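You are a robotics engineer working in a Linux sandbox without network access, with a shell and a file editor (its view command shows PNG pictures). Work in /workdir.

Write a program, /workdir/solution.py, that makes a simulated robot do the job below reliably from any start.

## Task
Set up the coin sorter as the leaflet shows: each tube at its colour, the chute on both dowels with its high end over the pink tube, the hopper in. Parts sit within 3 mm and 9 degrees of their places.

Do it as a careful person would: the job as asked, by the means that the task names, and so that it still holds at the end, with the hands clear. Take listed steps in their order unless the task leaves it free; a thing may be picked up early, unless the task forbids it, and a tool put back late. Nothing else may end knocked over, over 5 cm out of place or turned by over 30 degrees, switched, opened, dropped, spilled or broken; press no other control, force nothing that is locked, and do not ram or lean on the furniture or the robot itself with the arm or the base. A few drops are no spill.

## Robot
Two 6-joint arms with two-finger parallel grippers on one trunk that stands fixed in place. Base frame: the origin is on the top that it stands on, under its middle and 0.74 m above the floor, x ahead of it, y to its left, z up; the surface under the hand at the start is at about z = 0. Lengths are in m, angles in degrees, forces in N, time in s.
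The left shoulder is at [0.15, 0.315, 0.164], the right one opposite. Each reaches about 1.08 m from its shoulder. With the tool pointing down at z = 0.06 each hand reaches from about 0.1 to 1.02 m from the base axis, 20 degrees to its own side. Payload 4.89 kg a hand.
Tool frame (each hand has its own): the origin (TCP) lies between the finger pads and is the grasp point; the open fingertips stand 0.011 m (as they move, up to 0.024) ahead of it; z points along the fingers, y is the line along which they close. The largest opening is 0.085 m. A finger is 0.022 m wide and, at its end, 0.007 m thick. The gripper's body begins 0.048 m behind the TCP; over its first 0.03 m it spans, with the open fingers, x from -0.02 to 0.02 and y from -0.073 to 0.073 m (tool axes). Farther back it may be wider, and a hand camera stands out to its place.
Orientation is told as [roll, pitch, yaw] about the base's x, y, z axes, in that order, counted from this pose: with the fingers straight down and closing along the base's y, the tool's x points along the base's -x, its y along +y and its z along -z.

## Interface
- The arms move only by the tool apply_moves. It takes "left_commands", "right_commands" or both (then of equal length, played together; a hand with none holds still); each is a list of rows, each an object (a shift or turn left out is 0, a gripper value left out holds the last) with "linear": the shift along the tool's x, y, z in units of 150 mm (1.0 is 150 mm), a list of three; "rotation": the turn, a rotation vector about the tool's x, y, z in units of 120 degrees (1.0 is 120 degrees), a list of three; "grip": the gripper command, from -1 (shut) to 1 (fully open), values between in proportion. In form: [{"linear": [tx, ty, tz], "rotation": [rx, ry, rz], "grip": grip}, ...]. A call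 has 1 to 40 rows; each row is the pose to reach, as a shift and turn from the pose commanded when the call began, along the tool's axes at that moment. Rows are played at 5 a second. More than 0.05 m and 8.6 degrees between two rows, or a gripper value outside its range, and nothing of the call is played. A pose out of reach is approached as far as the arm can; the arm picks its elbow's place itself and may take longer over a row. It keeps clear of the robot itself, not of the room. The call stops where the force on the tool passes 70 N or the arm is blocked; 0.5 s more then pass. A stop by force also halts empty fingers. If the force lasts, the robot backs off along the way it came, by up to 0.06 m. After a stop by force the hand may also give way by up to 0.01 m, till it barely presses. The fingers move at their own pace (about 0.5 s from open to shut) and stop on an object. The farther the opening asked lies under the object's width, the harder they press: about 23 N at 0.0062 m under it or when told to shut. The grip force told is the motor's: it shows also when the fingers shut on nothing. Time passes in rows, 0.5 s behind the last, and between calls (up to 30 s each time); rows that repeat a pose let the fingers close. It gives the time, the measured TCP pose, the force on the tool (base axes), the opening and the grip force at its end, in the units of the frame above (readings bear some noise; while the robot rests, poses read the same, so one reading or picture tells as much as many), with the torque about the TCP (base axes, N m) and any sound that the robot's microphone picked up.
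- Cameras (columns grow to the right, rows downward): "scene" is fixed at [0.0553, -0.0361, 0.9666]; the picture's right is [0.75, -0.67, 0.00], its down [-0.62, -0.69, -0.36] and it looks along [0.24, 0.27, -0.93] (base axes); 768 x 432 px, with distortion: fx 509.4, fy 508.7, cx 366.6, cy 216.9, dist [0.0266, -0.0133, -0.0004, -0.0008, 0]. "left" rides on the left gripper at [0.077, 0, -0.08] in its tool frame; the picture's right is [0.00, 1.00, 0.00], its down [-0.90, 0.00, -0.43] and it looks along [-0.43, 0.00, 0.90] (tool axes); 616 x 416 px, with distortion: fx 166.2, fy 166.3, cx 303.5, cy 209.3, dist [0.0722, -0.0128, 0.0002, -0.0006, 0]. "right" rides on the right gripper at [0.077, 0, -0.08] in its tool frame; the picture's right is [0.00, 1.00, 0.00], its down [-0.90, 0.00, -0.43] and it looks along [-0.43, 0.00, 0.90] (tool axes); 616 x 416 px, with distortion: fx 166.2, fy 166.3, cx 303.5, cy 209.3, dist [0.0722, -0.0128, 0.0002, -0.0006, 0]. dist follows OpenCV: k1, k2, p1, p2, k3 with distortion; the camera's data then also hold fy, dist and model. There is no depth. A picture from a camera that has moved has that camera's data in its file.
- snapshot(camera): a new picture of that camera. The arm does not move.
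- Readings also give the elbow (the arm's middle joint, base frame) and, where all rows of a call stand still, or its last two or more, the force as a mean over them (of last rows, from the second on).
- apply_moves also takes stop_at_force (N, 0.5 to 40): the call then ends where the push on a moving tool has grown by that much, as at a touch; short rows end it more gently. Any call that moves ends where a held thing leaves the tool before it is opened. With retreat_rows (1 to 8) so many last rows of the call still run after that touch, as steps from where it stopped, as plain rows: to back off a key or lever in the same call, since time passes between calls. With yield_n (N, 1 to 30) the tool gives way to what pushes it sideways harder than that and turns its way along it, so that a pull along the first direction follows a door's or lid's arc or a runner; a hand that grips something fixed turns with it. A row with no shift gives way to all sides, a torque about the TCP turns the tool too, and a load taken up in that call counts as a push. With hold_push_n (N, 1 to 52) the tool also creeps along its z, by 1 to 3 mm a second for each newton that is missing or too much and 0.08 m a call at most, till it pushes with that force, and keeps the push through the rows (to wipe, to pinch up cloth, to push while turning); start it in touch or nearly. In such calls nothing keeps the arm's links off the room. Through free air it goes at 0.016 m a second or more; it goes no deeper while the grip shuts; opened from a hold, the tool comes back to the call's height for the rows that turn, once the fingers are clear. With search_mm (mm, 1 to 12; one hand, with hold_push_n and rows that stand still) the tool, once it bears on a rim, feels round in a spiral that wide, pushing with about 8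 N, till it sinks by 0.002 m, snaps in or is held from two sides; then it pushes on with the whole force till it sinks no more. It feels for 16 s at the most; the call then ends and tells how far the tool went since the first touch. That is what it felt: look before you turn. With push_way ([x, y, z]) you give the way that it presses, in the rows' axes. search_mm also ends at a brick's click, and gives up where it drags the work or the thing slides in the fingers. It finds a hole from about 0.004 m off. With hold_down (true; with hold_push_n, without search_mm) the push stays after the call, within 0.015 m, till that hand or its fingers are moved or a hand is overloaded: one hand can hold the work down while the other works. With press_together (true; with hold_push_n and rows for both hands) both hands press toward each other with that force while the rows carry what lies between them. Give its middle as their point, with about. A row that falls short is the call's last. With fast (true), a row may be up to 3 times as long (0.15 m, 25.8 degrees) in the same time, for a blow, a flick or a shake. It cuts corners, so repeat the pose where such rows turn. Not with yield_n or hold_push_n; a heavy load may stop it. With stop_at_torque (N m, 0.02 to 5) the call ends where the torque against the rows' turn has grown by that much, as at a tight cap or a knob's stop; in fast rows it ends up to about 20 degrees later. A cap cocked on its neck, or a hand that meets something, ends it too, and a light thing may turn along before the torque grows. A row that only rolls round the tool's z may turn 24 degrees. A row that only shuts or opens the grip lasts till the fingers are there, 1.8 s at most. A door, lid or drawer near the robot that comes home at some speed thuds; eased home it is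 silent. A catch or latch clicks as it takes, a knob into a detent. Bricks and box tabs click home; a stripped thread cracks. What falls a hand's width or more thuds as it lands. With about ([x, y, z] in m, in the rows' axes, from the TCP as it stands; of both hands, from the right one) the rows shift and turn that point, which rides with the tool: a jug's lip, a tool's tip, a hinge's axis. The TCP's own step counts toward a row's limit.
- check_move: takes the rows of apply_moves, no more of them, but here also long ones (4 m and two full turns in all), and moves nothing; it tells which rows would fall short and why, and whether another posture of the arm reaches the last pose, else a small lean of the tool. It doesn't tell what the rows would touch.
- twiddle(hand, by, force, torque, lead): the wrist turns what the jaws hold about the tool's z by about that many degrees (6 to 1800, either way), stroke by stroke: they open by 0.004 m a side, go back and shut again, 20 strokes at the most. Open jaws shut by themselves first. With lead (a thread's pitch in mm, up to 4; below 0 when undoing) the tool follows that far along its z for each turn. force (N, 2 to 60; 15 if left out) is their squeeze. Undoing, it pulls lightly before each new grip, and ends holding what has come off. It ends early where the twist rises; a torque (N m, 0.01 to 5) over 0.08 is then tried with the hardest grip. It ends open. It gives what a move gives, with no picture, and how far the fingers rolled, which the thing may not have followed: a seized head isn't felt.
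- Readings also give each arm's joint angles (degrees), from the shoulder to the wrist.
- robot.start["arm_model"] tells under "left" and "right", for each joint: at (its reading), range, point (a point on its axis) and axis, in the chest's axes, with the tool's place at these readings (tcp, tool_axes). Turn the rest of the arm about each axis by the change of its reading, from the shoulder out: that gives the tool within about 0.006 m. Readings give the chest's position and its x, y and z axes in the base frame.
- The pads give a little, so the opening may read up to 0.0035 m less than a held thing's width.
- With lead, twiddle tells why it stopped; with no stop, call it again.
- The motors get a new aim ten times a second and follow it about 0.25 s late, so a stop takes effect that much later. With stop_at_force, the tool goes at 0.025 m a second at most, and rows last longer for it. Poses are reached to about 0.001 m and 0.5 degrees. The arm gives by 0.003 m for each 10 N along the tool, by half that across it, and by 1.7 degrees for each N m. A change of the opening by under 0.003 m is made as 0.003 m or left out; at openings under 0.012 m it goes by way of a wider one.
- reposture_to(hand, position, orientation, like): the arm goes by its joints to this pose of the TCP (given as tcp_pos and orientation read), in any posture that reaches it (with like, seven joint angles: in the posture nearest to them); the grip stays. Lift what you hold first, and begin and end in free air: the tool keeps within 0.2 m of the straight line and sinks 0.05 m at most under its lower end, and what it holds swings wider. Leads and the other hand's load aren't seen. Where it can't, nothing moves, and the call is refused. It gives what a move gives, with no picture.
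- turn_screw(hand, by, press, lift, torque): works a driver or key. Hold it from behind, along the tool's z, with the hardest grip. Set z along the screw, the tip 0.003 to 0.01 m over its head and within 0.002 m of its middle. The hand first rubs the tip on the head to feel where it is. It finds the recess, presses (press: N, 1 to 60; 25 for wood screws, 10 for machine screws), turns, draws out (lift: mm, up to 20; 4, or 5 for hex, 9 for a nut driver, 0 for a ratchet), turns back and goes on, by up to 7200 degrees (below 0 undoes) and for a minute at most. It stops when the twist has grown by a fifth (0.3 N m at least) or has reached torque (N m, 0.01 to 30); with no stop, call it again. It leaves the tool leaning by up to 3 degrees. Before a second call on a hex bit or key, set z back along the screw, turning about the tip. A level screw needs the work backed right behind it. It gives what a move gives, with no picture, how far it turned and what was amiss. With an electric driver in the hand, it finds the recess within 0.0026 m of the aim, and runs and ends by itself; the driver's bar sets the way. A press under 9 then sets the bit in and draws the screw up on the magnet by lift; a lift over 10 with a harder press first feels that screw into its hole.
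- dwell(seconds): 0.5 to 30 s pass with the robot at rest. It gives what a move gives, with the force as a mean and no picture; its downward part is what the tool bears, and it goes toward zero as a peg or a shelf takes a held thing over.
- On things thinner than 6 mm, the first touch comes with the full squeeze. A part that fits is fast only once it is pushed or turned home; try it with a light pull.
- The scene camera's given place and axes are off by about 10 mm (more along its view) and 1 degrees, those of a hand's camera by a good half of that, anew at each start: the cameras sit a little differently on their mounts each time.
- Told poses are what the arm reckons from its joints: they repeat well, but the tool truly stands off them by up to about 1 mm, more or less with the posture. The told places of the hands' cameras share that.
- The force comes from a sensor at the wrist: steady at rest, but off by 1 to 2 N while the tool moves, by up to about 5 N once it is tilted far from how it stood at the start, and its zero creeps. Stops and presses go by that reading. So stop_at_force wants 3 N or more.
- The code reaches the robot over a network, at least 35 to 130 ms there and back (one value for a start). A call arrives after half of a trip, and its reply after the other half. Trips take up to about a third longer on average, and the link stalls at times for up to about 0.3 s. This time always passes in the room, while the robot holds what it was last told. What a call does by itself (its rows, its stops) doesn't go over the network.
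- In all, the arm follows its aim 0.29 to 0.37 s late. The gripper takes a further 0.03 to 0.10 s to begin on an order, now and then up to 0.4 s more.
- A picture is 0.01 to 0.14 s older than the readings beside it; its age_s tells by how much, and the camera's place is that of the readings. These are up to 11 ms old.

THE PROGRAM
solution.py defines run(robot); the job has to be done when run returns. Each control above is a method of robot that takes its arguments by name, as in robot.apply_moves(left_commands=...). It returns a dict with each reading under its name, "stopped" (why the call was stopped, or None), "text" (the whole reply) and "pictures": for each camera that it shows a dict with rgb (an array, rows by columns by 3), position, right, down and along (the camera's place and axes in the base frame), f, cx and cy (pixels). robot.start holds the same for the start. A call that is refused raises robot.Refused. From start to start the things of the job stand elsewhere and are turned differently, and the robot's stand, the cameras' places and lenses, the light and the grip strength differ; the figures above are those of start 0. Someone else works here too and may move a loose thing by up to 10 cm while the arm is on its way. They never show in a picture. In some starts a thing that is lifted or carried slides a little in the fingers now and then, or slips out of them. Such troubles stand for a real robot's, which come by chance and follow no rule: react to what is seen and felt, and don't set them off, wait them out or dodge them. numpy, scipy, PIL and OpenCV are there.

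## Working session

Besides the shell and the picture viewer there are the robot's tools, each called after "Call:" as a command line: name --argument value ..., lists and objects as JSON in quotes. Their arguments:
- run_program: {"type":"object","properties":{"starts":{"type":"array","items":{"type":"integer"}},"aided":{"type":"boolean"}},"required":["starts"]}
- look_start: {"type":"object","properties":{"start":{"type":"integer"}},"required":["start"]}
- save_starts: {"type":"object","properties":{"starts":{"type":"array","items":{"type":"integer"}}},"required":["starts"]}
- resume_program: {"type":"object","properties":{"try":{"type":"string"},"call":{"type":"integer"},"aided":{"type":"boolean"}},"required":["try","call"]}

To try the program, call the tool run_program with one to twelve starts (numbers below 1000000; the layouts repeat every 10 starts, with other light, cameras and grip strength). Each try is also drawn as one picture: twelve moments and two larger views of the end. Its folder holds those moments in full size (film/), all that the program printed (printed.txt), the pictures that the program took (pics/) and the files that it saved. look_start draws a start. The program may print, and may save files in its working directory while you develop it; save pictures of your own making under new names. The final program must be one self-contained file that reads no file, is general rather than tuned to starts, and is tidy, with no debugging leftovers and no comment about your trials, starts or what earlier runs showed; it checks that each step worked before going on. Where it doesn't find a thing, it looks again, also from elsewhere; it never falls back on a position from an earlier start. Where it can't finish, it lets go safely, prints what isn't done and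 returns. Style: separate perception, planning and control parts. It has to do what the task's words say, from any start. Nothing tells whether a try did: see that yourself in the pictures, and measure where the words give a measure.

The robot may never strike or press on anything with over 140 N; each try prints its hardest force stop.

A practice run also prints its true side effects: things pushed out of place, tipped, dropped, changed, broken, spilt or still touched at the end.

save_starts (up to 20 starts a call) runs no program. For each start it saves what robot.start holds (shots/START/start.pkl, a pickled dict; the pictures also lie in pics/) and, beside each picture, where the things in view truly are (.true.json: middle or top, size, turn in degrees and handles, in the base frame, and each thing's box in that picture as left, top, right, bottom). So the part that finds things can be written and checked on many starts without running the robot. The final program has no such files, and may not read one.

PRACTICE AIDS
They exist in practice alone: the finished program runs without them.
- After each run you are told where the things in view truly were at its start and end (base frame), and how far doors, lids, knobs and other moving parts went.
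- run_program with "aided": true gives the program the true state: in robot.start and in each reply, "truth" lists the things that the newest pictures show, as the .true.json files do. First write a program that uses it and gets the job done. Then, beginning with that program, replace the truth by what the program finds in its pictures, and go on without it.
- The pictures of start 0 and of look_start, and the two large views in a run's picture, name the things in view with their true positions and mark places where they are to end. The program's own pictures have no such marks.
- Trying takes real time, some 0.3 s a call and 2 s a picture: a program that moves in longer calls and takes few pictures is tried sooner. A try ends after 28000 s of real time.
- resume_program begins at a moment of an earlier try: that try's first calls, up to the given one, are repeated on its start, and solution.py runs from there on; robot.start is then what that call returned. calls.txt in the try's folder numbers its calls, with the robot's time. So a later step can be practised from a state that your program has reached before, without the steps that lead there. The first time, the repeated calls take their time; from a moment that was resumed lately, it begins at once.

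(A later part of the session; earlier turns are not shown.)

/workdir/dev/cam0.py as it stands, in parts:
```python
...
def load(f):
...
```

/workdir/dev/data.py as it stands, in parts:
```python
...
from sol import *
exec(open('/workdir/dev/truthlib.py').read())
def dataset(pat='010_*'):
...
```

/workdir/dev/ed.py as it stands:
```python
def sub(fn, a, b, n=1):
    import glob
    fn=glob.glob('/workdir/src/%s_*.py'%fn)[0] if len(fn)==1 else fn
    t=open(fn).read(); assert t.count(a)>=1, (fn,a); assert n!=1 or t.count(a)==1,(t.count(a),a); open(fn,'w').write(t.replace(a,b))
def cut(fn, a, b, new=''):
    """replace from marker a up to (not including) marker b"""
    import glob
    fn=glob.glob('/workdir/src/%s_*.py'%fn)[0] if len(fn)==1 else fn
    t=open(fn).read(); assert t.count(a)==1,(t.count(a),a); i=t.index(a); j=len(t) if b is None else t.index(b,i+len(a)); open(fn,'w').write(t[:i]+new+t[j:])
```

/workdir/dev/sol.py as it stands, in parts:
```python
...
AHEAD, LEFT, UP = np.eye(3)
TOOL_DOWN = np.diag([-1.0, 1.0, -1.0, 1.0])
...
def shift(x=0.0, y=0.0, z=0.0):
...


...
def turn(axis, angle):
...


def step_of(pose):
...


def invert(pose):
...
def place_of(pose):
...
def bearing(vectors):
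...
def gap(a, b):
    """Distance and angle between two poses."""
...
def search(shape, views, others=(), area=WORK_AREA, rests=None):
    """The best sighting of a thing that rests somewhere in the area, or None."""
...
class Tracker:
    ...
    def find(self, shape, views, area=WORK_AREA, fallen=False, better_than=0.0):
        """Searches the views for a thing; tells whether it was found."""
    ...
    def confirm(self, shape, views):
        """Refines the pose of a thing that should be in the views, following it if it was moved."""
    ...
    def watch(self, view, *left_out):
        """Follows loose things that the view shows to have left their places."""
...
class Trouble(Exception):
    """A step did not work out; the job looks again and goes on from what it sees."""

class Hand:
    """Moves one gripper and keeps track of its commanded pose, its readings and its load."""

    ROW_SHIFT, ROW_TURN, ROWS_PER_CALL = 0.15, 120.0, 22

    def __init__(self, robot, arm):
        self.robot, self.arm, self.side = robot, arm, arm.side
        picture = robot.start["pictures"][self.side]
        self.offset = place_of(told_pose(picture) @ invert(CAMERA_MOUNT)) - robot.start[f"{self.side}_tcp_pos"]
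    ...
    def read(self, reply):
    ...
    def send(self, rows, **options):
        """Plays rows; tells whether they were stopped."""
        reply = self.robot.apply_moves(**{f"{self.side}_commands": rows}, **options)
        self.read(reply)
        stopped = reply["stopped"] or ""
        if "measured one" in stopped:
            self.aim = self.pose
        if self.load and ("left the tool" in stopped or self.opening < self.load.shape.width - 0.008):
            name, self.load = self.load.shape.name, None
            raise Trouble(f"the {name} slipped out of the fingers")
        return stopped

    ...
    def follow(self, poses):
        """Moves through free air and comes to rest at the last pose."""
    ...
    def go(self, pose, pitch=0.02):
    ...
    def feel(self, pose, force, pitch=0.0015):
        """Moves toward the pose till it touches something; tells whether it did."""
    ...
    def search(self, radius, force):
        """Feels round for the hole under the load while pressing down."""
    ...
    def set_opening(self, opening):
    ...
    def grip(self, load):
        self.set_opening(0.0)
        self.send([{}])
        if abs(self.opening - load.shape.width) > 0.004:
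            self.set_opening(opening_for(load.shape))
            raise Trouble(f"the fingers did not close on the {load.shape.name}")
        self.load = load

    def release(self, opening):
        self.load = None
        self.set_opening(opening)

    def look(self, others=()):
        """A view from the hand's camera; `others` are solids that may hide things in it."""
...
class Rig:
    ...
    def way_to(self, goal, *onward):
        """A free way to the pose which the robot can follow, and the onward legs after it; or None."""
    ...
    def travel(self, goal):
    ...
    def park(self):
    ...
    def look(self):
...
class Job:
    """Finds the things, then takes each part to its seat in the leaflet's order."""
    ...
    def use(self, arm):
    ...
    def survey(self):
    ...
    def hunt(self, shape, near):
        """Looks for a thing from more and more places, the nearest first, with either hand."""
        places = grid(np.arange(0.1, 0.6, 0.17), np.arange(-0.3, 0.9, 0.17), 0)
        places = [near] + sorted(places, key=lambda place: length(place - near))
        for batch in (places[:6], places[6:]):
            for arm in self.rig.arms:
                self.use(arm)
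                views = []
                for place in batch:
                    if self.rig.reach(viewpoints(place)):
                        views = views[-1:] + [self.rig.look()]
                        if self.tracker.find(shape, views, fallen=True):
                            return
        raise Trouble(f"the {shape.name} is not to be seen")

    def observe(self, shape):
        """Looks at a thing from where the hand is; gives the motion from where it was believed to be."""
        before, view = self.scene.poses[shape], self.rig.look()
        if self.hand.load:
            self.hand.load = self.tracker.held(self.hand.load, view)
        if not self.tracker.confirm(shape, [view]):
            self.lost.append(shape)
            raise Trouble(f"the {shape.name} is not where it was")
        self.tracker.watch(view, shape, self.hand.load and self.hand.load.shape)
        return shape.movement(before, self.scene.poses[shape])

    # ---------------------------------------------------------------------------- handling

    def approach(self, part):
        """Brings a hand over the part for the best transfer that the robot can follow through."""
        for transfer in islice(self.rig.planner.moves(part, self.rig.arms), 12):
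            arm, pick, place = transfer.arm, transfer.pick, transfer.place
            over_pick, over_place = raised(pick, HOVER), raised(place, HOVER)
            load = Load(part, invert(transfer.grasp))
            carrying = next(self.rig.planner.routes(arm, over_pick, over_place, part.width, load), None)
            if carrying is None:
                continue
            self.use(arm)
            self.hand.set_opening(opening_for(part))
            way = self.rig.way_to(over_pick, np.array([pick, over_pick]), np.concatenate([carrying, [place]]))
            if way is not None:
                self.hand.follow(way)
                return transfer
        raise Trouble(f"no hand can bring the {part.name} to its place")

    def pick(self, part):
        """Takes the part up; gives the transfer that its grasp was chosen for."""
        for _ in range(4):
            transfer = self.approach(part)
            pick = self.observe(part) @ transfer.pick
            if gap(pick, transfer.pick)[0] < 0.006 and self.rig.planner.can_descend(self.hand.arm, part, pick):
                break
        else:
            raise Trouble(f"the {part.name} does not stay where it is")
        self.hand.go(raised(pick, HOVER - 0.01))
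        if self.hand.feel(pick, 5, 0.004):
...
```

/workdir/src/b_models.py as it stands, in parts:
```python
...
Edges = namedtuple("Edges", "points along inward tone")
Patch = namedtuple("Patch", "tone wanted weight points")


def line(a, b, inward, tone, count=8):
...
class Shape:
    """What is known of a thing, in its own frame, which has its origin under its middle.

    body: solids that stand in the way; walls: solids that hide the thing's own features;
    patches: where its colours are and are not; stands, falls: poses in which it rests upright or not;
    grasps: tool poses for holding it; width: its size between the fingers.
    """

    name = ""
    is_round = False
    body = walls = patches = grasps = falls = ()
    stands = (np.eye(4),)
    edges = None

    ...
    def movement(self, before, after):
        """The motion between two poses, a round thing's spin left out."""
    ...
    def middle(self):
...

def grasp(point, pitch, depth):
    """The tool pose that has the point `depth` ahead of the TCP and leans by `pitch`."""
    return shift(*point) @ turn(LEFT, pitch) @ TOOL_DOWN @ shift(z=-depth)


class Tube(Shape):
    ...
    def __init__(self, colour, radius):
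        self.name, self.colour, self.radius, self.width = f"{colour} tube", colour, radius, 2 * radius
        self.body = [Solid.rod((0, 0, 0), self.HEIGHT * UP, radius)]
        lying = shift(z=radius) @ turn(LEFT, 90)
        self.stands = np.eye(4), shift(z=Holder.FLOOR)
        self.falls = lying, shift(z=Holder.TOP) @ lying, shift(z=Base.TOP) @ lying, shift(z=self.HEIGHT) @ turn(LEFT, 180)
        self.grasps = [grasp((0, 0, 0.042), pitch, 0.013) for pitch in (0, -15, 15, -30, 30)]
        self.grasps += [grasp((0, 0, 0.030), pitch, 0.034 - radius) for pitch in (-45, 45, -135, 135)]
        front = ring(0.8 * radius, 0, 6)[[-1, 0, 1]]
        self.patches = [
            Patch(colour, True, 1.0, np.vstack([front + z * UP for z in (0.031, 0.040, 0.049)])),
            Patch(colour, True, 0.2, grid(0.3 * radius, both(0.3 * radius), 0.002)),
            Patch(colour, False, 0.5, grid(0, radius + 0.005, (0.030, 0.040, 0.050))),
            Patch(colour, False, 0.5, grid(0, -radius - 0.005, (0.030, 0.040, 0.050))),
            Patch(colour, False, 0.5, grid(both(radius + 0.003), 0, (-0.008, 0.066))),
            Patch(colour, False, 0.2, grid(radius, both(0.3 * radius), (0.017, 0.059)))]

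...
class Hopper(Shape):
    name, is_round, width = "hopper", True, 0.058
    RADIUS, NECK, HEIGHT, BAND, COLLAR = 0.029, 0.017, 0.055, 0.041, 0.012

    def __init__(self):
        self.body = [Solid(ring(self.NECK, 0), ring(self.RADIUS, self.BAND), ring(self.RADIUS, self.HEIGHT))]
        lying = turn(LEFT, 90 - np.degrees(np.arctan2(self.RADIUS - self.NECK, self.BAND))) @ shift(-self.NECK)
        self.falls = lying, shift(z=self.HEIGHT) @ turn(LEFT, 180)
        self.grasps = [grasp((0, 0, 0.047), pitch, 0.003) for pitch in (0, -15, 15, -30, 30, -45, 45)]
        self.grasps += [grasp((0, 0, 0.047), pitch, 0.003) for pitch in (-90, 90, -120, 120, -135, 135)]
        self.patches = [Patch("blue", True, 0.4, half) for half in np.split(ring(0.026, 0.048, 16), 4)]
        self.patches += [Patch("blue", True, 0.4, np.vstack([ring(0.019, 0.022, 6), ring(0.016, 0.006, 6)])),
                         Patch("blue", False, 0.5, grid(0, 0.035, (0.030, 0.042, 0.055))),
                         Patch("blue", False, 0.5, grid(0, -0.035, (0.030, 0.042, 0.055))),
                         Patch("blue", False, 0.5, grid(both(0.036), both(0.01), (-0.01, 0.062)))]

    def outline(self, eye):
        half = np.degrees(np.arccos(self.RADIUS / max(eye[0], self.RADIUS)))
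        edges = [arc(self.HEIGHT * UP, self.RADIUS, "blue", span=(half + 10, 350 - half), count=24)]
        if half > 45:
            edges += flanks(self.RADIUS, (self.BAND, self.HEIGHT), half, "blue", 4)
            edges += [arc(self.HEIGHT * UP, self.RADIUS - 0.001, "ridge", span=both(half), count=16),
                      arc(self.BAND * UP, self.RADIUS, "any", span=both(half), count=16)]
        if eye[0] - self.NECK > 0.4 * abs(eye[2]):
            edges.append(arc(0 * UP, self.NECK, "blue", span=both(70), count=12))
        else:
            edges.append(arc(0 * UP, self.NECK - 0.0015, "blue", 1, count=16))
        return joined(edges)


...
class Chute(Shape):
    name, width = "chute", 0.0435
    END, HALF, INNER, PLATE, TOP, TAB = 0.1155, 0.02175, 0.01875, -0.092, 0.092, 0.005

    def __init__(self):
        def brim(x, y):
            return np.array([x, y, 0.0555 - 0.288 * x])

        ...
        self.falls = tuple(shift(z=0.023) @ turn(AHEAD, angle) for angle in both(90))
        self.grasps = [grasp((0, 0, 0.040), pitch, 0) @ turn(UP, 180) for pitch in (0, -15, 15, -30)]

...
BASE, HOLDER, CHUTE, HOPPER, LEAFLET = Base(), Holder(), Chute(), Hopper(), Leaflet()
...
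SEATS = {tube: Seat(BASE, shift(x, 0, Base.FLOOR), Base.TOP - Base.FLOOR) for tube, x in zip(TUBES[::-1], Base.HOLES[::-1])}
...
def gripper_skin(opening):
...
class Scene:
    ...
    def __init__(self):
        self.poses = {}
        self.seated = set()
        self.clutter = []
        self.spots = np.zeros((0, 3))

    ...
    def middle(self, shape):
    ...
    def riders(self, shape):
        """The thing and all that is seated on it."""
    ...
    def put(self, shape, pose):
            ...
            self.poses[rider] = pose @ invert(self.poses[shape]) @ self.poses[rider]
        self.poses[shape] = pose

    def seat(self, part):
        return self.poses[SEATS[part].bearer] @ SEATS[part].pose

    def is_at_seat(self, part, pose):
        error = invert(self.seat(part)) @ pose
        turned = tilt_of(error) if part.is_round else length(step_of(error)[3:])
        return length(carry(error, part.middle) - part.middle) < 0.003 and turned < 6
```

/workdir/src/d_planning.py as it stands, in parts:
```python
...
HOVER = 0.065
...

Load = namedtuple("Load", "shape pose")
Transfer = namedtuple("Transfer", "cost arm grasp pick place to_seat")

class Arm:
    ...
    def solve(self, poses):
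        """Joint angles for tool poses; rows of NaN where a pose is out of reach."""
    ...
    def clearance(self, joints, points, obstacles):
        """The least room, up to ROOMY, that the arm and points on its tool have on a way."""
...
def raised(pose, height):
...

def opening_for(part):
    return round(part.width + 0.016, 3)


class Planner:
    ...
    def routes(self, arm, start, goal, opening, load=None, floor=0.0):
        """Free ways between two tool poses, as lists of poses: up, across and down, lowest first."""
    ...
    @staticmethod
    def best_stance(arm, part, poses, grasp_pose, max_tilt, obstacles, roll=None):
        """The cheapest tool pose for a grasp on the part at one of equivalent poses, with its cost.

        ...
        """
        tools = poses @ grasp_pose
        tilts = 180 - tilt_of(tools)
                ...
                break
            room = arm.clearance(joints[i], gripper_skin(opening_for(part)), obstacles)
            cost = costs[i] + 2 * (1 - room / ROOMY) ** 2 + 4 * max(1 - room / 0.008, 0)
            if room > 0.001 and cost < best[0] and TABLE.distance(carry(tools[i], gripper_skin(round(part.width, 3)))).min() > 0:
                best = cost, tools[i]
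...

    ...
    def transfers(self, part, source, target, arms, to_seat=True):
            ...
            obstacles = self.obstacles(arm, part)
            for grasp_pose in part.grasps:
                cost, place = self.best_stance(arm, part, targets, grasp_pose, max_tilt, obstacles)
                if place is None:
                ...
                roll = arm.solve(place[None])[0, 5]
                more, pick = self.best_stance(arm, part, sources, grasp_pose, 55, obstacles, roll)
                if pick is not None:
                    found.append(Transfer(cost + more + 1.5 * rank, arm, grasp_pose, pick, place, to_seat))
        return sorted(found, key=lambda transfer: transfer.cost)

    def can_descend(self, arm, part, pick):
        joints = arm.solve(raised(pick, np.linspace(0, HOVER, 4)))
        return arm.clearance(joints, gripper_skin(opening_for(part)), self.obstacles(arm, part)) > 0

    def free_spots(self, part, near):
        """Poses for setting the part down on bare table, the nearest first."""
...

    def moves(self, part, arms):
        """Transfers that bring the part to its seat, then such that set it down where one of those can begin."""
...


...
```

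```bash
cd /workdir && cat runs/012_start1/trace.txt | cut -c1-220; cat runs/012_start1/calls.txt | tail -22; python - <<'E'
import pickle
s,log,notes=pickle.load(open('runs/012_start1/log.pkl','rb'))
print(log[-1][2]['text']); print(len(log[-1][1]['right_commands']))
E
```

```text
   [12] find base 3 True c0.96 s0.64 m0.90 err 4.1 -4.0 -0.1 yaw -0.65 2.8s
   [12] find leaflet 3 True c0.91 s0.55 m0.78 err 6.7 -12.6 -0.5 yaw -0.44 0.8s
   [34] calibrate True [-0.7 -3.1 -0.4 -0.   0.9 -0.1] err 0.1 1.1 0.1 yaw -0.33 [0.73 0.77 0.7  0.68 0.74 0.74]
   [47] find leaflet 13 True c0.92 s0.47 m0.71 err 2.9 1.1 0.7 yaw -0.44 3.0s
   [47] find holder 13 True c0.97 s0.76 m1.03 err 0.8 0.9 0.2 yaw -179.96 3.0s
   [47] find chute 13 True c0.91 s0.56 m0.79 err -0.3 1.1 0.4 yaw -0.24 14.4s
   [47] find hopper 13 True c0.88 s0.53 m0.73 err 0.9 1.0 0.3 2.0s
   [47] find purple tube 13 True c0.84 s0.40 m0.59 err 1.0 0.8 -0.2 1.5s
   [47] find blue tube 13 True c0.82 s0.42 m0.59 err 0.9 0.1 -0.1 1.4s
   [47] find green tube 13 True c0.85 s0.45 m0.64 err 0.5 1.1 -0.0 1.6s
   [47] find yellow tube 13 True c0.87 s0.41 m0.62 err 0.3 1.0 -0.3 1.5s
   [47] find pink tube 13 True c0.87 s0.39 m0.60 err 0.5 0.6 -0.4 1.6s
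purple tube
   approach purple tube right cost 1.1 tilt 0/0 seat 12s
   [51] find purple tube 1 False c0.75 s0.30 m0.45 err 0.8 0.9 0.1 tilt 180.0/0 0.3s
   [51] confirm purple tube True c0.69 s0.49 m0.54 err 0.8 1.0 -0.1
   [53] t126 right {'stop_at_force': 5} [0.1281, 0.2253, 0.0545] F [-0.1, 0.0, 0.3] w 0.0461  []
   [54] confirm purple tube True c0.82 s0.56 m0.71 err 0.2 0.7 0.4
   [58] held purple tube c0.75 s0.57 m0.65 err -0.4 0.5 0.9 slid [ 0.9 -1.1 -0.7]
   [60] t134 right {} [0.2494, 0.1745, 0.1296] F [-0.1, -0.1, 0.2] w 0.0 stopped in row 14 (right hand): the held thing left the tool []
Traceback (most recent call last):
  File "solution.py", line 1596, in run
    with contextlib.redirect_stdout(out): _run(rec)
                                          ~~~~^^^^^
  File "solution.py", line 1507, in run
    Job(robot).run()
    ~~~~~~~~~~~~~~^^
  File "solution.py", line 1502, in run
    self.insert(self.pick(part))
    ~~~~~~~~~~~^^^^^^^^^^^^^^^^^
  File "solution.py", line 1477, in insert
    self.rig.travel(tool_at(HOVER))
    ~~~~~~~~~~~~~~~^^^^^^^^^^^^^^^^
  File "solution.py", line 1313, in travel
    if not self.reach([goal]):
           ~~~~~~~~~~^^^^^^^^
  File "solution.py", line 1308, in reach
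    self.hand.follow(way)
    ~~~~~~~~~~~~~~~~^^^^^
  File "solution.py", line 1232, in follow
    stopped = self.send(self.rows(np.concatenate([part, part[-1:], part[-1:]])))
  File "solution.py", line 1218, in send
    raise Trouble(f"the {name} slipped out of the fingers")
<run_path>.Trouble: the purple tube slipped out of the fingers
39 75.0 s check_move
40 79.5 s apply_moves
41 79.6 s snapshot
42 79.7 s check_move
43 82.5 s apply_moves
44 82.6 s snapshot
45 82.7 s check_move
46 85.8 s apply_moves
47 85.8 s snapshot
48 116.9 s apply_moves
49 117.0 s check_move
50 120.9 s apply_moves
51 120.9 s snapshot
52 122.6 s apply_moves
53 126.3 s apply_moves
54 126.3 s snapshot
55 127.5 s apply_moves
56 128.4 s apply_moves
57 130.9 s apply_moves
58 130.9 s snapshot
59 131.1 s check_move
60 134.2 s apply_moves
time_s: 134.2
left_tcp_pos: [-0.1975, 0.6277, 0.5995]
left_orientation: [-0.3, -0.2, 74.9]
left_contact_force: [0.1, 0.0, 0.2]
left_mean force: [0.08, 0.08, 0.08]
left_ft_torque: [0.0, 0.0, 0.01]
left_gripper_width: 0.0853
left_grasp_force: 0.0
left_joint angles: [-165.1, -11.9, 0.0, 59.9, 47.7, 89.8, -90.2]
left_elbow: [0.1471, 0.404, 0.58]
right_tcp_pos: [0.2494, 0.1745, 0.1296]
right_orientation: [0.2, 0.4, -33.1]
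right_contact_force: [-0.1, -0.1, 0.2]
right_mean force: [0.19, -0.04, -0.06]
right_ft_torque: [0.0, -0.01, -0.01]
right_gripper_width: 0.0
right_grasp_force: 20.6
right_joint angles: [59.8, 22.5, 0.0, 95.7, 118.5, 89.6, 92.9]
right_elbow: [0.136, -0.276, 0.5571]
right joints allow a turn about the tool's z of: [80.0, -260.0]
chest position: [-0.0001, 0.0, 0.1641]
chest axes: [[1.0, 0.0, 0.0], [0.0, 1.0, 0.0], [0.0, 0.0, 1.0]]
stopped in row 14 (right hand): the held thing left the tool; the commanded pose is now the measured one
14
```

View /workdir/runs/012_start1/film.png

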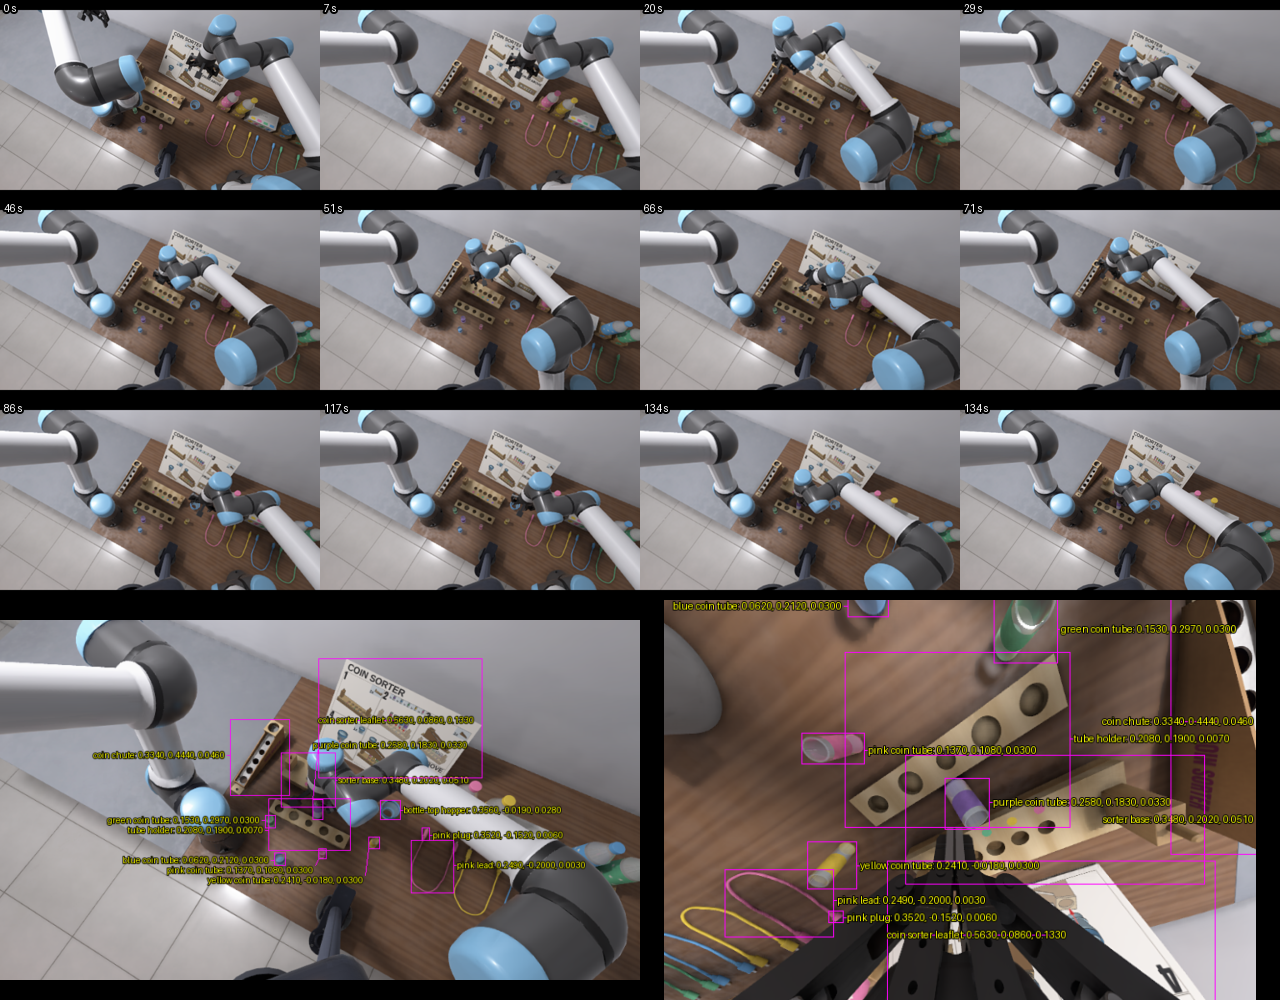

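```bash
cd /workdir && python - <<'E'
import sys; sys.path.insert(0,'/workdir/dev')
from ed import *
# --- grasps carry their own width
sub('b','''def grasp(point, pitch, depth):
    """The tool pose that has the point `depth` ahead of the TCP and leans by `pitch`."""
    return shift(*point) @ turn(LEFT, pitch) @ TOOL_DOWN @ shift(z=-depth)
''','''def grasp(height, lean, depth, width):
    """A hold on the point at a height on a thing's axis, which lies `depth` ahead of the TCP."""
    return Grasp(shift(z=height) @ lean @ TOOL_DOWN @ shift(z=-depth), width)
''')
sub('b','''Patch = namedtuple("Patch", "tone wanted weight points")
''','''Patch = namedtuple("Patch", "tone wanted weight points")
Grasp = namedtuple("Grasp", "pose width")
''')
sub('b','''    grasps: tool poses for holding it; width: its size between the fingers.''','''    grasps: tool poses for holding it, each with its size between the fingers.''')
sub('b','''self.name, self.colour, self.radius, self.width = f"{colour} tube", colour, radius, 2 * radius''','''self.name, self.colour, self.radius = f"{colour} tube", colour, radius''')
cut('b','''        self.grasps = [grasp((0, 0, 0.042)''','''        front = ring''','''        self.grasps = [grasp(0.042, turn(LEFT, pitch), 0.013, 2 * radius) for pitch in (0, -15, 15, -30, 30)]
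        self.grasps += [grasp(0.030, turn(LEFT, pitch), 0.034 - radius, 2 * radius) for pitch in (-45, 45, -135, 135)]
''')
sub('b','''name, is_round, width = "hopper", True, 0.058''','''name, is_round = "hopper", True''')
cut('b','''        self.grasps = [grasp((0, 0, 0.047), pitch, 0.003) for pitch in (0,''','''        self.patches = [Patch("blue"''','''        self.grasps = [grasp(0.047, turn(LEFT, pitch), 0.003, 2 * self.RADIUS)
                       for pitch in (0, -15, 15, -30, 30, -45, 45, -90, 90, -120, 120, -135, 135)]
''')
sub('b','''name, width = "chute", 0.0435''','''name = "chute"''')
sub('b','''[grasp((0, 0, 0.040), pitch, 0) @ turn(UP, 180) for pitch in (0, -15, 15, -30)]''','''[grasp(0.040, turn(LEFT, pitch) @ turn(UP, 180), 0, 2 * self.HALF) for pitch in (0, -15, 15, -30)]''')
sub('b','''        self.seated = set()
''','''        self.seated, self.lost = set(), set()
''')
sub('b','''        self.poses[shape] = pose
''','''        self.poses[shape] = pose
        self.lost.discard(shape)

    def lose(self, shape, place):
        """Notes that a thing has to be looked for, starting at a place."""
        self.lost.add(shape)
        if shape is not BASE:
            self.seated -= set(self.riders(shape))
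            self.poses[shape] = shift(place[0], place[1])
''')
sub('d','''Load = namedtuple("Load", "shape pose")''','''Load = namedtuple("Load", "shape pose width")''')
sub('d','''def opening_for(part):
    return round(part.width + 0.016, 3)''','''def opening_for(width):
    return round(width + 0.016, 3)''')
sub('d','def best_stance(arm, part, poses, grasp_pose, max_tilt, obstacles, roll=None):','def best_stance(arm, poses, hold, max_tilt, obstacles, roll=None):')
sub('d','tools = poses @ grasp_pose','tools = poses @ hold.pose')
sub('d','room = arm.clearance(joints[i], gripper_skin(opening_for(part)), obstacles)','room = arm.clearance(joints[i], gripper_skin(opening_for(hold.width)), obstacles)')
sub('d','gripper_skin(round(part.width, 3))','gripper_skin(round(hold.width, 3))')
sub('d','for grasp_pose in part.grasps:','for hold in part.grasps:')
sub('d','self.best_stance(arm, part, targets, grasp_pose, max_tilt','self.best_stance(arm, targets, hold, max_tilt')
sub('d','self.best_stance(arm, part, sources, grasp_pose, 55','self.best_stance(arm, sources, hold, 55')
sub('d','arm, grasp_pose, pick, place, to_seat))','arm, Load(part, invert(hold.pose), hold.width), pick, place, to_seat))')
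sub('d','"cost arm grasp pick place to_seat"','"cost arm load pick place to_seat"')
sub('d','''    def can_descend(self, arm, part, pick):
        joints = arm.solve(raised(pick, np.linspace(0, HOVER, 4)))
        return arm.clearance(joints, gripper_skin(opening_for(part)), self.obstacles(arm, part)) > 0''','''    def can_descend(self, arm, load, pick):
        joints = arm.solve(raised(pick, np.linspace(0, HOVER, 4)))
        return arm.clearance(joints, gripper_skin(opening_for(load.width)), self.obstacles(arm, load.shape)) > 0''')
sub('e','''        if self.load and ("left the tool" in stopped or self.opening < self.load.shape.width - 0.008):
            name, self.load = self.load.shape.name, None
            raise Trouble(f"the {name} slipped out of the fingers")''','''        if self.load and ("left the tool" in stopped or self.opening < self.load.width - 0.008):
            part, self.load = self.load.shape, None
            raise Missing(part, f"the {part.name} slipped out of the fingers", place_of(self.pose))''')
sub('e','''class Hand:''','''class Missing(Trouble):
    """A thing has to be looked for; it was last known near `place`."""

    def __init__(self, shape, message, place):
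        super().__init__(message)
        self.shape, self.place = shape, place


class Hand:''')
sub('e','''load.shape.width) > 0.004:
            self.set_opening(opening_for(load.shape))
            raise Trouble(f"the fingers did not close on the {load.shape.name}")''','''load.width) > 0.004:
            self.set_opening(opening_for(load.width))
            raise Missing(load.shape, f"the fingers did not close on the {load.shape.name}", place_of(self.pose))''')
sub('e','''    def release(self, opening):
        self.load = None
        self.set_opening(opening)''','''    def release(self):
        width, self.load = self.load.width, None
        self.set_opening(opening_for(width))

    def rest(self, seconds):
        self.read(self.robot.dwell(seconds=seconds))''')
cut('f','    def observe(self, shape):',None,'''    def observe(self, shape):
        """Looks at a thing from where the hand is; gives the motion from where it was believed to be."""
        before, view, load = self.scene.poses[shape], self.rig.look(), self.hand.load
        if load:
            self.hand.load = self.tracker.held(load, view)
        if not self.tracker.confirm(shape, [view]):
            raise Missing(shape, f"the {shape.name} is not where it was", self.scene.middle(shape))
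        self.tracker.watch(view, shape, load and load.shape)
        return shape.movement(before, self.scene.poses[shape])

    # ---------------------------------------------------------------------------- handling

    def approach(self, part):
        """Brings a hand over the part for the best transfer that the robot can follow through."""
        for transfer in islice(self.rig.planner.moves(part, self.rig.arms), 14):
            _, arm, load, pick, place, _ = transfer
            over_pick, over_place = raised(pick, HOVER), raised(place, HOVER)
            carrying = next(self.rig.planner.routes(arm, over_pick, over_place, load.width, load), None)
            if carrying is None:
                continue
            self.use(arm)
            self.hand.set_opening(opening_for(load.width))
            way = self.rig.way_to(over_pick, np.array([pick, over_pick]), np.concatenate([carrying, [place]]))
            if way is not None:
                self.hand.follow(way)
                return transfer
        raise Missing(part, f"no hand can bring the {part.name} to its place", self.scene.middle(part))

    def pick(self, part):
        """Takes the part up; gives the transfer that its grasp was chosen for."""
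        for _ in range(4):
            transfer = self.approach(part)
            pick = self.observe(part) @ transfer.pick
            distance, angle = gap(pick, transfer.pick)
            if distance < 0.006 and angle < 8 and self.rig.planner.can_descend(self.hand.arm, transfer.load, pick):
                break
        else:
            raise Trouble(f"the {part.name} does not stay where it is")
        self.hand.go(raised(pick, HOVER - 0.01))
        if self.hand.feel(pick, 5, 0.004):
            raise Missing(part, f"the fingers met something on their way to the {part.name}", place_of(pick))
        pick = self.observe(part) @ pick
        distance, angle = gap(pick, self.hand.pose)
        if distance > 0.007 or angle > 10:
            raise Trouble(f"the {part.name} is not between the fingers")
        if distance > 0.0012:
            self.hand.go(pick)
        self.hand.grip(transfer.load)
        self.hand.go(raised(self.hand.aim, HOVER), 0.01)
        self.hand.load = self.tracker.held(self.hand.load, self.rig.look())
        return transfer

    def tool_for(self, pose, height=0.0):
        """The tool pose that has the held part at a height over a pose."""
        return raised(pose @ invert(self.hand.load.pose), height)

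    def let_go(self):
        part = self.hand.load.shape
        self.scene.put(part, self.hand.pose @ self.hand.load.pose)
        self.hand.release()
        self.hand.go(raised(self.hand.aim, HOVER), 0.012)

    def set_down(self, pose):
        """Stands or lays the held part on the table."""
        part = self.hand.load.shape
        self.rig.travel(self.tool_for(pose, HOVER))
        self.hand.load = self.tracker.held(self.hand.load, self.rig.look())
        self.hand.go(self.tool_for(pose, 0.012), 0.012)
        self.hand.feel(self.tool_for(pose, -0.008), 3.5, 0.001)
        self.let_go()
        self.scene.put(part, pose)
        self.observe(part)

    def insert(self, pose):
        """Lines the held part up with its seat by sight and lowers it in by touch."""
        part = self.hand.load.shape
        bearer, depth = SEATS[part].bearer, SEATS[part].depth
        on_bearer = invert(self.scene.poses[bearer]) @ pose

        def tool_at(height):
            return self.tool_for(self.scene.poses[bearer] @ on_bearer, height)

        def height_left():
            return self.hand.pose[2, 3] - tool_at(0)[2, 3]

        for _ in range(3):
            self.rig.travel(tool_at(HOVER))
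            if gap(self.observe(bearer) @ self.hand.pose, self.hand.pose)[0] < 0.008:
                break
        for _ in range(3):
            self.hand.go(tool_at(depth + 0.006), 0.012)
            self.observe(bearer)
            print("   off", (step_of(invert(tool_at(height_left())) @ self.hand.pose) * [1e3, 1e3, 1e3, 1, 1, 1]).round(2))
            if gap(tool_at(height_left()), self.hand.pose)[0] < 0.0005:
                break
        self.hand.feel(tool_at(-0.004), 4)
        print(f"   first touch {1000 * height_left():.1f}")
        if height_left() > 0.003:
            self.hand.search(0.004, 8)
            print(f"   after search {1000 * height_left():.1f}")
        if height_left() > 0.003:
            raise Trouble(f"the {part.name} does not go in")
        self.let_go()
        self.scene.put(part, self.scene.seat(part))
        self.observe(part)
        if not self.scene.is_at_seat(part, self.scene.poses[part]):
            raise Missing(part, f"the {part.name} does not sit right", self.scene.middle(part))
        self.scene.seated.add(part)

    def clear_up(self):
        """After trouble: backs away, puts down what is held and finds what went missing."""
        hand = self.hand
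        hand.rest(1.5)
        if hand.pose[2, 3] < 0.2:
            hand.go(raised(hand.aim, 0.04), 0.01)
        if hand.load:
            for pose in self.rig.planner.resting_places(hand.arm, hand.load, hand.pose):
                if self.rig.way_to(self.tool_for(pose, HOVER)) is not None:
                    self.set_down(pose)
                    break
        for shape in list(self.scene.lost):
            self.hunt(shape, self.scene.middle(shape))

    # ---------------------------------------------------------------------------- the steps

    def install(self, part):
        transfer = self.pick(part)
        (self.insert if transfer.to_seat else self.set_down)(transfer.place @ transfer.load.pose)

    def run(self):
        self.survey()
        for part in SEATS:
            print(part.name)
            troubled = False
            for _ in range(self.TRIES):
                try:
                    if troubled:
                        self.clear_up()
                        troubled = False
                    self.install(part)
                except Trouble as trouble:
                    print(f"Trouble: {trouble}.")
                    troubled = True
                    if isinstance(trouble, Missing):
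                        self.scene.lose(trouble.shape, trouble.place)
                if part in self.scene.seated:
                    break
            else:
                return
        self.rig.park()


def run(robot):
    Job(robot).run()
''')
sub('d','''    def moves(self, part, arms):''','''    def resting_places(self, arm, load, tool):
        """Poses on bare table at which a held part can be put down with the least turning."""
        part, held = load.shape, tool @ load.pose
        obstacles, hold = self.obstacles(arm, part), Grasp(invert(load.pose), load.width)
        for spot in self.free_spots(part, place_of(held))[:40]:
            poses = spot @ turn(UP, bearing(held[:, 0]) + np.arange(0, 360, 15))
            place = self.best_stance(arm, poses, hold, 60, obstacles)[1]
            if place is not None:
                yield place @ load.pose

    def moves(self, part, arms):''')
sub('f','''                        views = views[-1:] + [self.rig.look()]
                        if self.tracker.find(shape, views, fallen=True):
                            return''','''                        views = views[-1:] + [self.rig.look()]
                        if self.tracker.find(shape, views, fallen=True):
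                            return''')
E
dev/mk
```

```text
dev 1690 lines
```

Call:
run_program --starts '[1,2]' --aided true

```text
start 1: the program ran to its end; ended at 362 s after 183 calls; force stops 0; side effects: none; picture: runs/013_start1/film.png
truly, at the start (base frame, m): sorter base middle [0.348, 0.202, 0.051], turned -93.0 degrees; pink coin tube middle [0.137, 0.108, 0.03], turned 63.0 degrees; yellow coin tube middle [0.241, -0.018, 0.03], turned 115.0 degrees; green coin tube middle [0.153, 0.297, 0.03], turned -112.0 degrees; blue coin tube middle [0.062, 0.212, 0.03], turned 63.0 degrees; purple coin tube middle [0.127, 0.225, 0.03], turned 142.0 degrees; coin chute middle [0.334, 0.444, 0.046], turned 174.0 degrees; bottle-top hopper middle [0.356, -0.019, 0.028], turned 54.0 degrees; coin sorter leaflet middle [0.563, 0.086, 0.133], turned -95.0 degrees; pink plug middle [0.352, -0.152, 0.006], turned -90.0 degrees; tube holder middle [0.208, 0.19, 0.007], turned -90.0 degrees; pink lead middle [0.249, -0.2, 0.003]
truly, at the end (base frame, m): sorter base middle [0.352, 0.187, 0.051], turned -94.0 degrees; pink coin tube middle [0.137, 0.108, 0.03], turned 63.0 degrees; yellow coin tube middle [0.241, -0.018, 0.03], turned 115.0 degrees; green coin tube middle [0.351, 0.166, 0.048], turned 164.0 degrees; blue coin tube middle [0.348, 0.131, 0.048], turned 38.0 degrees; purple coin tube middle [0.346, 0.095, 0.048], turned 11.0 degrees; coin chute middle [0.334, 0.444, 0.046], turned 174.0 degrees; bottle-top hopper middle [0.356, -0.019, 0.028], turned 54.0 degrees; tube holder middle [0.208, 0.19, 0.007], turned -90.0 degrees; coin sorter leaflet middle [0.563, 0.086, 0.133], turned -95.0 degrees; pink plug middle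 [0.352, -0.152, 0.006], turned -90.0 degrees; pink lead middle [0.249, -0.2, 0.003]; pink plug middle [0.352, -0.248, 0.006], turned -90.0 degrees
purple tube
blue tube
green tube
Trouble: the green tube does not sit right.
Trouble: the green tube is not between the fingers.
Trouble: no hand can bring the green tube to its place.
Trouble: the green tube is not where it was.
Trouble: the green tube is not where it was.
Trouble: the green tube is not between the fingers.
calls 183 pics 51 real 270 cpu 62

start 2: the program ran to its end; ended at 1265 s after 572 calls; force stops 0; side effects: none; picture: runs/013_start2/film.png
truly, at the start (base frame, m): sorter base middle [0.365, 0.194, 0.051], turned -72.0 degrees; pink coin tube middle [0.125, 0.161, 0.03], turned 81.0 degrees; yellow coin tube middle [0.213, 0.003, 0.03], turned -24.0 degrees; green coin tube middle [0.227, 0.34, 0.03], turned -2.0 degrees; blue coin tube middle [0.127, 0.076, 0.03], turned -156.0 degrees; purple coin tube middle [0.157, 0.223, 0.03], turned -88.0 degrees; coin chute middle [0.303, 0.463, 0.046], turned 149.0 degrees; bottle-top hopper middle [0.263, -0.064, 0.028], turned -18.0 degrees; coin sorter leaflet middle [0.595, 0.154, 0.133], turned -85.0 degrees; tube holder middle [0.208, 0.19, 0.007], turned -90.0 degrees; pink plug middle [0.352, -0.152, 0.006], turned -90.0 degrees
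truly, at the end (base frame, m): sorter base middle [0.365, 0.194, 0.051], turned -72.0 degrees; pink coin tube middle [0.349, 0.244, 0.048], turned 124.0 degrees; yellow coin tube middle [0.36, 0.21, 0.048], turned -17.0 degrees; green coin tube middle [0.371, 0.176, 0.048], turned -18.0 degrees; blue coin tube middle [0.382, 0.141, 0.048], turned 135.0 degrees; purple coin tube middle [0.393, 0.107, 0.048], turned -90.0 degrees; coin chute middle [0.356, -0.02, 0.023], turned -177.0 degrees; bottle-top hopper middle [0.263, -0.064, 0.028], turned -18.0 degrees; tube holder middle [0.208, 0.19, 0.007], turned -90.0 degrees; coin sorter leaflet middle [0.595, 0.154, 0.133], turned -85.0 degrees; pink plug middle [0.352, -0.152, 0.006], turned -90.0 degrees
blue tube
green tube
yellow tube
Trouble: the yellow tube slipped out of the fingers.
pink tube
chute
Trouble: the base is not where it was.
Trouble: the chute is not where it was.
Trouble: no hand can bring the chute to its place.
Trouble: the chute is not to be seen.
Trouble: the chute is not to be seen.
Trouble: no hand can bring the chute to its place.
calls 572 pics 158 real 985 cpu 307
```

```bash
cd /workdir && tail -n +13 runs/013_start1/trace.txt | cut -c1-200 | head -90
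```

```text
purple tube
   approach purple tube right cost 1.1 tilt 0/0 seat 12s
   [51] confirm purple tube True c0.69 s0.49 m0.55 err 0.9 1.0 -0.3
   [53] t127 right {'stop_at_force': 5} [0.1283, 0.2255, 0.0546] F [0.1, 0.1, 0.1] w 0.0461  []
   [54] confirm purple tube True c0.82 s0.58 m0.72 err 0.3 0.6 0.1
   [59] held purple tube c0.75 s0.55 m0.64 err 0.3 0.9 0.7 tilt 0.9/1 slid [-0.1 -0.7 -0.8]
   [63] held purple tube c0.76 s0.42 m0.55 err 0.1 0.6 0.3 tilt 0.3/1 slid [-0.1  0.1 -0. ]
   [63] confirm base True c0.94 s0.76 m0.99 err 0.1 1.0 -0.1 yaw -0.35
   [65] held purple tube c0.75 s0.54 m0.63 err 0.9 0.3 0.6 tilt 0.4/1 slid [-0.1  0.  -0.2]
   [65] confirm base True c0.92 s0.65 m0.88 err 0.2 1.0 0.0 yaw -0.36
   off [ 0.23 -0.06  0.   -0.28 -0.29 -0.2 ]
   [66] t146 right {'stop_at_force': 4} [0.3428, 0.1104, 0.0731] F [0.1, 0.1, 0.7] w 0.0293 stopped in row 15 (right hand): the force on the tool change []
   first touch 0.6
   [69] find purple tube 1 False c0.81 s0.18 m0.39 err 0.5 -4.0 -12.9 0.3s
   [69] confirm purple tube True c0.79 s0.32 m0.49 err 0.9 1.1 0.1
blue tube
   approach blue tube right cost 0.3 tilt 0/0 seat 3s
   [73] confirm blue tube True c0.82 s0.49 m0.65 err 0.9 0.5 -0.2
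   [75] t160 right {'stop_at_force': 5} [0.0633, 0.2117, 0.0547] F [-0.4, 0.1, 0.5] w 0.0428  []
   [76] confirm blue tube True c0.85 s0.47 m0.66 err 1.0 0.8 -0.0
   [80] held blue tube c0.78 s0.57 m0.68 err 0.2 0.6 -0.1 tilt 1.0/0 slid [ 0.4 -0.4 -1. ]
   [83] held blue tube c0.71 s0.48 m0.56 err 0.2 0.9 0.3 tilt 0.4/1 slid [ 0.1 -0.1  0.2]
   [83] confirm base True c0.94 s0.75 m0.99 err 0.3 1.0 0.1 yaw -0.36
   [85] held blue tube c0.78 s0.47 m0.60 err 0.2 3.9 1.7 tilt 2.6/1 slid [ 1.8 -1.6  2.5]
   [85] confirm base True c0.85 s0.67 m0.83 err -0.1 0.9 -0.1 yaw -0.35
   off [ 1.92  0.46 -0.06  0.28  2.52  0.15]
   [87] held blue tube c0.74 s0.49 m0.58 err 0.3 0.5 -0.1 tilt 2.7/2 slid [-1.9  1.5 -3. ]
   [87] confirm base True c0.85 s0.66 m0.82 err 0.2 1.0 0.0 yaw -0.37
   off [-2.42 -0.37 -0.06  0.16 -2.77  0.16]
   [89] held blue tube c0.76 s0.47 m0.59 err 0.3 3.8 1.6 tilt 2.6/1 slid [ 1.6 -1.4  2.6]
   [89] confirm base True c0.84 s0.68 m0.82 err 0.2 1.0 0.1 yaw -0.37
   off [ 1.73  0.2  -0.04  0.03  2.56  0.15]
   [90] t178 right {'stop_at_force': 4} [0.3448, 0.1456, 0.0764] F [0.4, 0.5, -0.3] w 0.0276 stopped in row 12 (right hand): the force on the tool change []
   first touch 5.3
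   [91] t195 right {'hold_push_n': 8, 'search_mm': 4.0} [0.3476, 0.1379, 0.0728] F [3.0, 8.1, 6.7] w 0.0272  []
   after search 1.7
   [94] confirm blue tube True c0.82 s0.40 m0.57 err -0.2 0.7 0.1
   [94] find base 1 True c0.93 s0.67 m0.90 err 0.8 0.7 -0.1 yaw -0.14 1.3s
green tube
   approach green tube right cost 1.2 tilt 0/0 seat 4s
   [98] confirm green tube True c0.82 s0.57 m0.71 err 0.4 1.1 -0.2
   [100] t212 right {'stop_at_force': 5} [0.1537, 0.2977, 0.0544] F [0.2, -0.2, 0.0] w 0.0412  []
   [101] confirm green tube True c0.84 s0.50 m0.67 err 0.2 1.2 0.2
   [105] held green tube c0.76 s0.57 m0.66 err 0.2 0.2 -0.0 tilt 1.5/1 slid [ 0.9 -1.1 -1.4]
   [108] held green tube c0.79 s0.38 m0.53 err 0.2 1.2 1.2 tilt 0.4/1 slid [ 0.4 -0.4  0.4]
   [108] confirm base True c0.85 s0.72 m0.87 err 0.7 1.0 -0.0 yaw -0.15
   [110] held green tube c0.78 s0.48 m0.61 err 0.2 0.3 0.5 tilt 0.4/1 slid [-0.4  0.4 -0.3]
   [110] confirm base True c0.78 s0.67 m0.76 err 0.7 1.1 0.0 yaw -0.13
   off [-0.72 -0.28 -0.01  0.14 -0.33  0.01]
   [112] held green tube c0.82 s0.47 m0.63 err 1.1 2.8 1.8 tilt 2.3/1 slid [ 1.6 -1.3  2.1]
   [112] confirm base True c0.78 s0.68 m0.76 err 0.9 1.1 0.1 yaw -0.17
   off [ 1.75  0.19 -0.02  0.1   2.27 -0.03]
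   [114] held green tube c0.77 s0.50 m0.62 err 0.8 0.7 0.3 tilt 2.1/1 slid [-1.5  1.2 -2. ]
   [114] confirm base True c0.78 s0.68 m0.77 err 0.9 1.1 0.1 yaw -0.17
   off [-1.61  0.13 -0.04 -0.03 -2.13 -0.02]
   [115] t228 right {'stop_at_force': 4} [0.3493, 0.1737, 0.0826] F [-0.2, 0.4, 0.0] w 0.0244 stopped in row 7 (right hand): the force on the tool changed []
   first touch 10.6
   [116] t247 right {'hold_push_n': 8, 'search_mm': 4.0} [0.3506, 0.1649, 0.0724] F [5.2, 6.9, 5.3] w 0.0244  []
   after search 0.4
   [119] find green tube 1 False c0.82 s0.20 m0.41 err -0.0 -4.2 -13.0 0.3s
   [119] confirm green tube True c0.82 s0.30 m0.49 err -0.2 0.7 0.1
Trouble: the green tube does not sit right.
   [124] find green tube 1 True c0.78 s0.16 m0.36 err 0.7 -0.2 -13.0 0.4s
   approach green tube right cost 1.4 tilt 0/0 seat 3s
   [128] find green tube 1 False c0.83 s0.20 m0.42 err -0.4 -4.5 -12.9 0.3s
   [128] confirm green tube True c0.83 s0.20 m0.42 err -0.4 -4.4 -12.9
   [130] t272 right {'stop_at_force': 5} [0.3503, 0.1614, 0.0601] F [0.5, 0.3, 0.0] w 0.0416  []
   [131] find green tube 1 True c0.84 s0.17 m0.40 err -9.5 0.6 -5.3 tilt 90.0/0 0.3s
   [131] confirm green tube True c0.84 s0.17 m0.39 err -9.5 0.6 -5.3 tilt 90.0/0
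Trouble: the green tube is not between the fingers.
Trouble: no hand can bring the green tube to its place.
   [138] find green tube 1 True c0.79 s0.23 m0.42 err 0.3 0.1 -13.0 0.3s
   approach green tube right cost 1.4 tilt 0/0 seat 3s
   [142] find green tube 1 False c0.84 s0.19 m0.41 err -0.3 -4.5 -12.9 0.3s
   [142] confirm green tube True c0.83 s0.20 m0.42 err -0.2 -4.4 -12.9
   [144] t303 right {'stop_at_force': 5} [0.3507, 0.1609, 0.0599] F [0.4, 0.1, 0.2] w 0.0416  []
   [145] find green tube 1 False c0.75 s0.16 m0.35 err -8.6 2.4 -5.3 tilt 90.0/0 0.3s
   [145] confirm green tube False c0.77 s0.04 m0.26 err -0.3 -4.4 -12.9
Trouble: the green tube is not where it was.
   [150] find green tube 1 False c0.57 s0.14 m0.25 err -3.2 0.3 -13.0 0.3s
   [153] find green tube 2 True c0.80 s0.24 m0.43 err 5.2 -1.7 -12.9 0.4s
   approach green tube right cost 1.7 tilt 0/0 seat 3s
   [157] find green tube 1 True c0.81 s0.17 m0.38 err -1.3 -5.3 -12.9 0.3s
   [157] confirm green tube True c0.81 s0.17 m0.38 err -1.3 -5.3 -12.9
   [157] find base 1 True c0.94 s0.60 m0.85 err 0.4 0.0 0.1 yaw 0.20 1.2s
   approach green tube right cost 1.4 tilt 0/0 seat 3s
   [161] find green tube 1 False c0.83 s0.19 m0.40 err 0.4 -4.1 -12.9 0.3s
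   [161] confirm green tube True c0.82 s0.19 m0.40 err 0.4 -4.1 -12.9
   [163] t333 right {'stop_at_force': 5} [0.3517, 0.161, 0.0604] F [-0.2, -0.2, 0.2] w 0.0416  []
   [164] find green tube 1 False c0.85 s0.08 m0.33 err -12.1 -3.8 -5.3 tilt 90.0/0 0.3s
```

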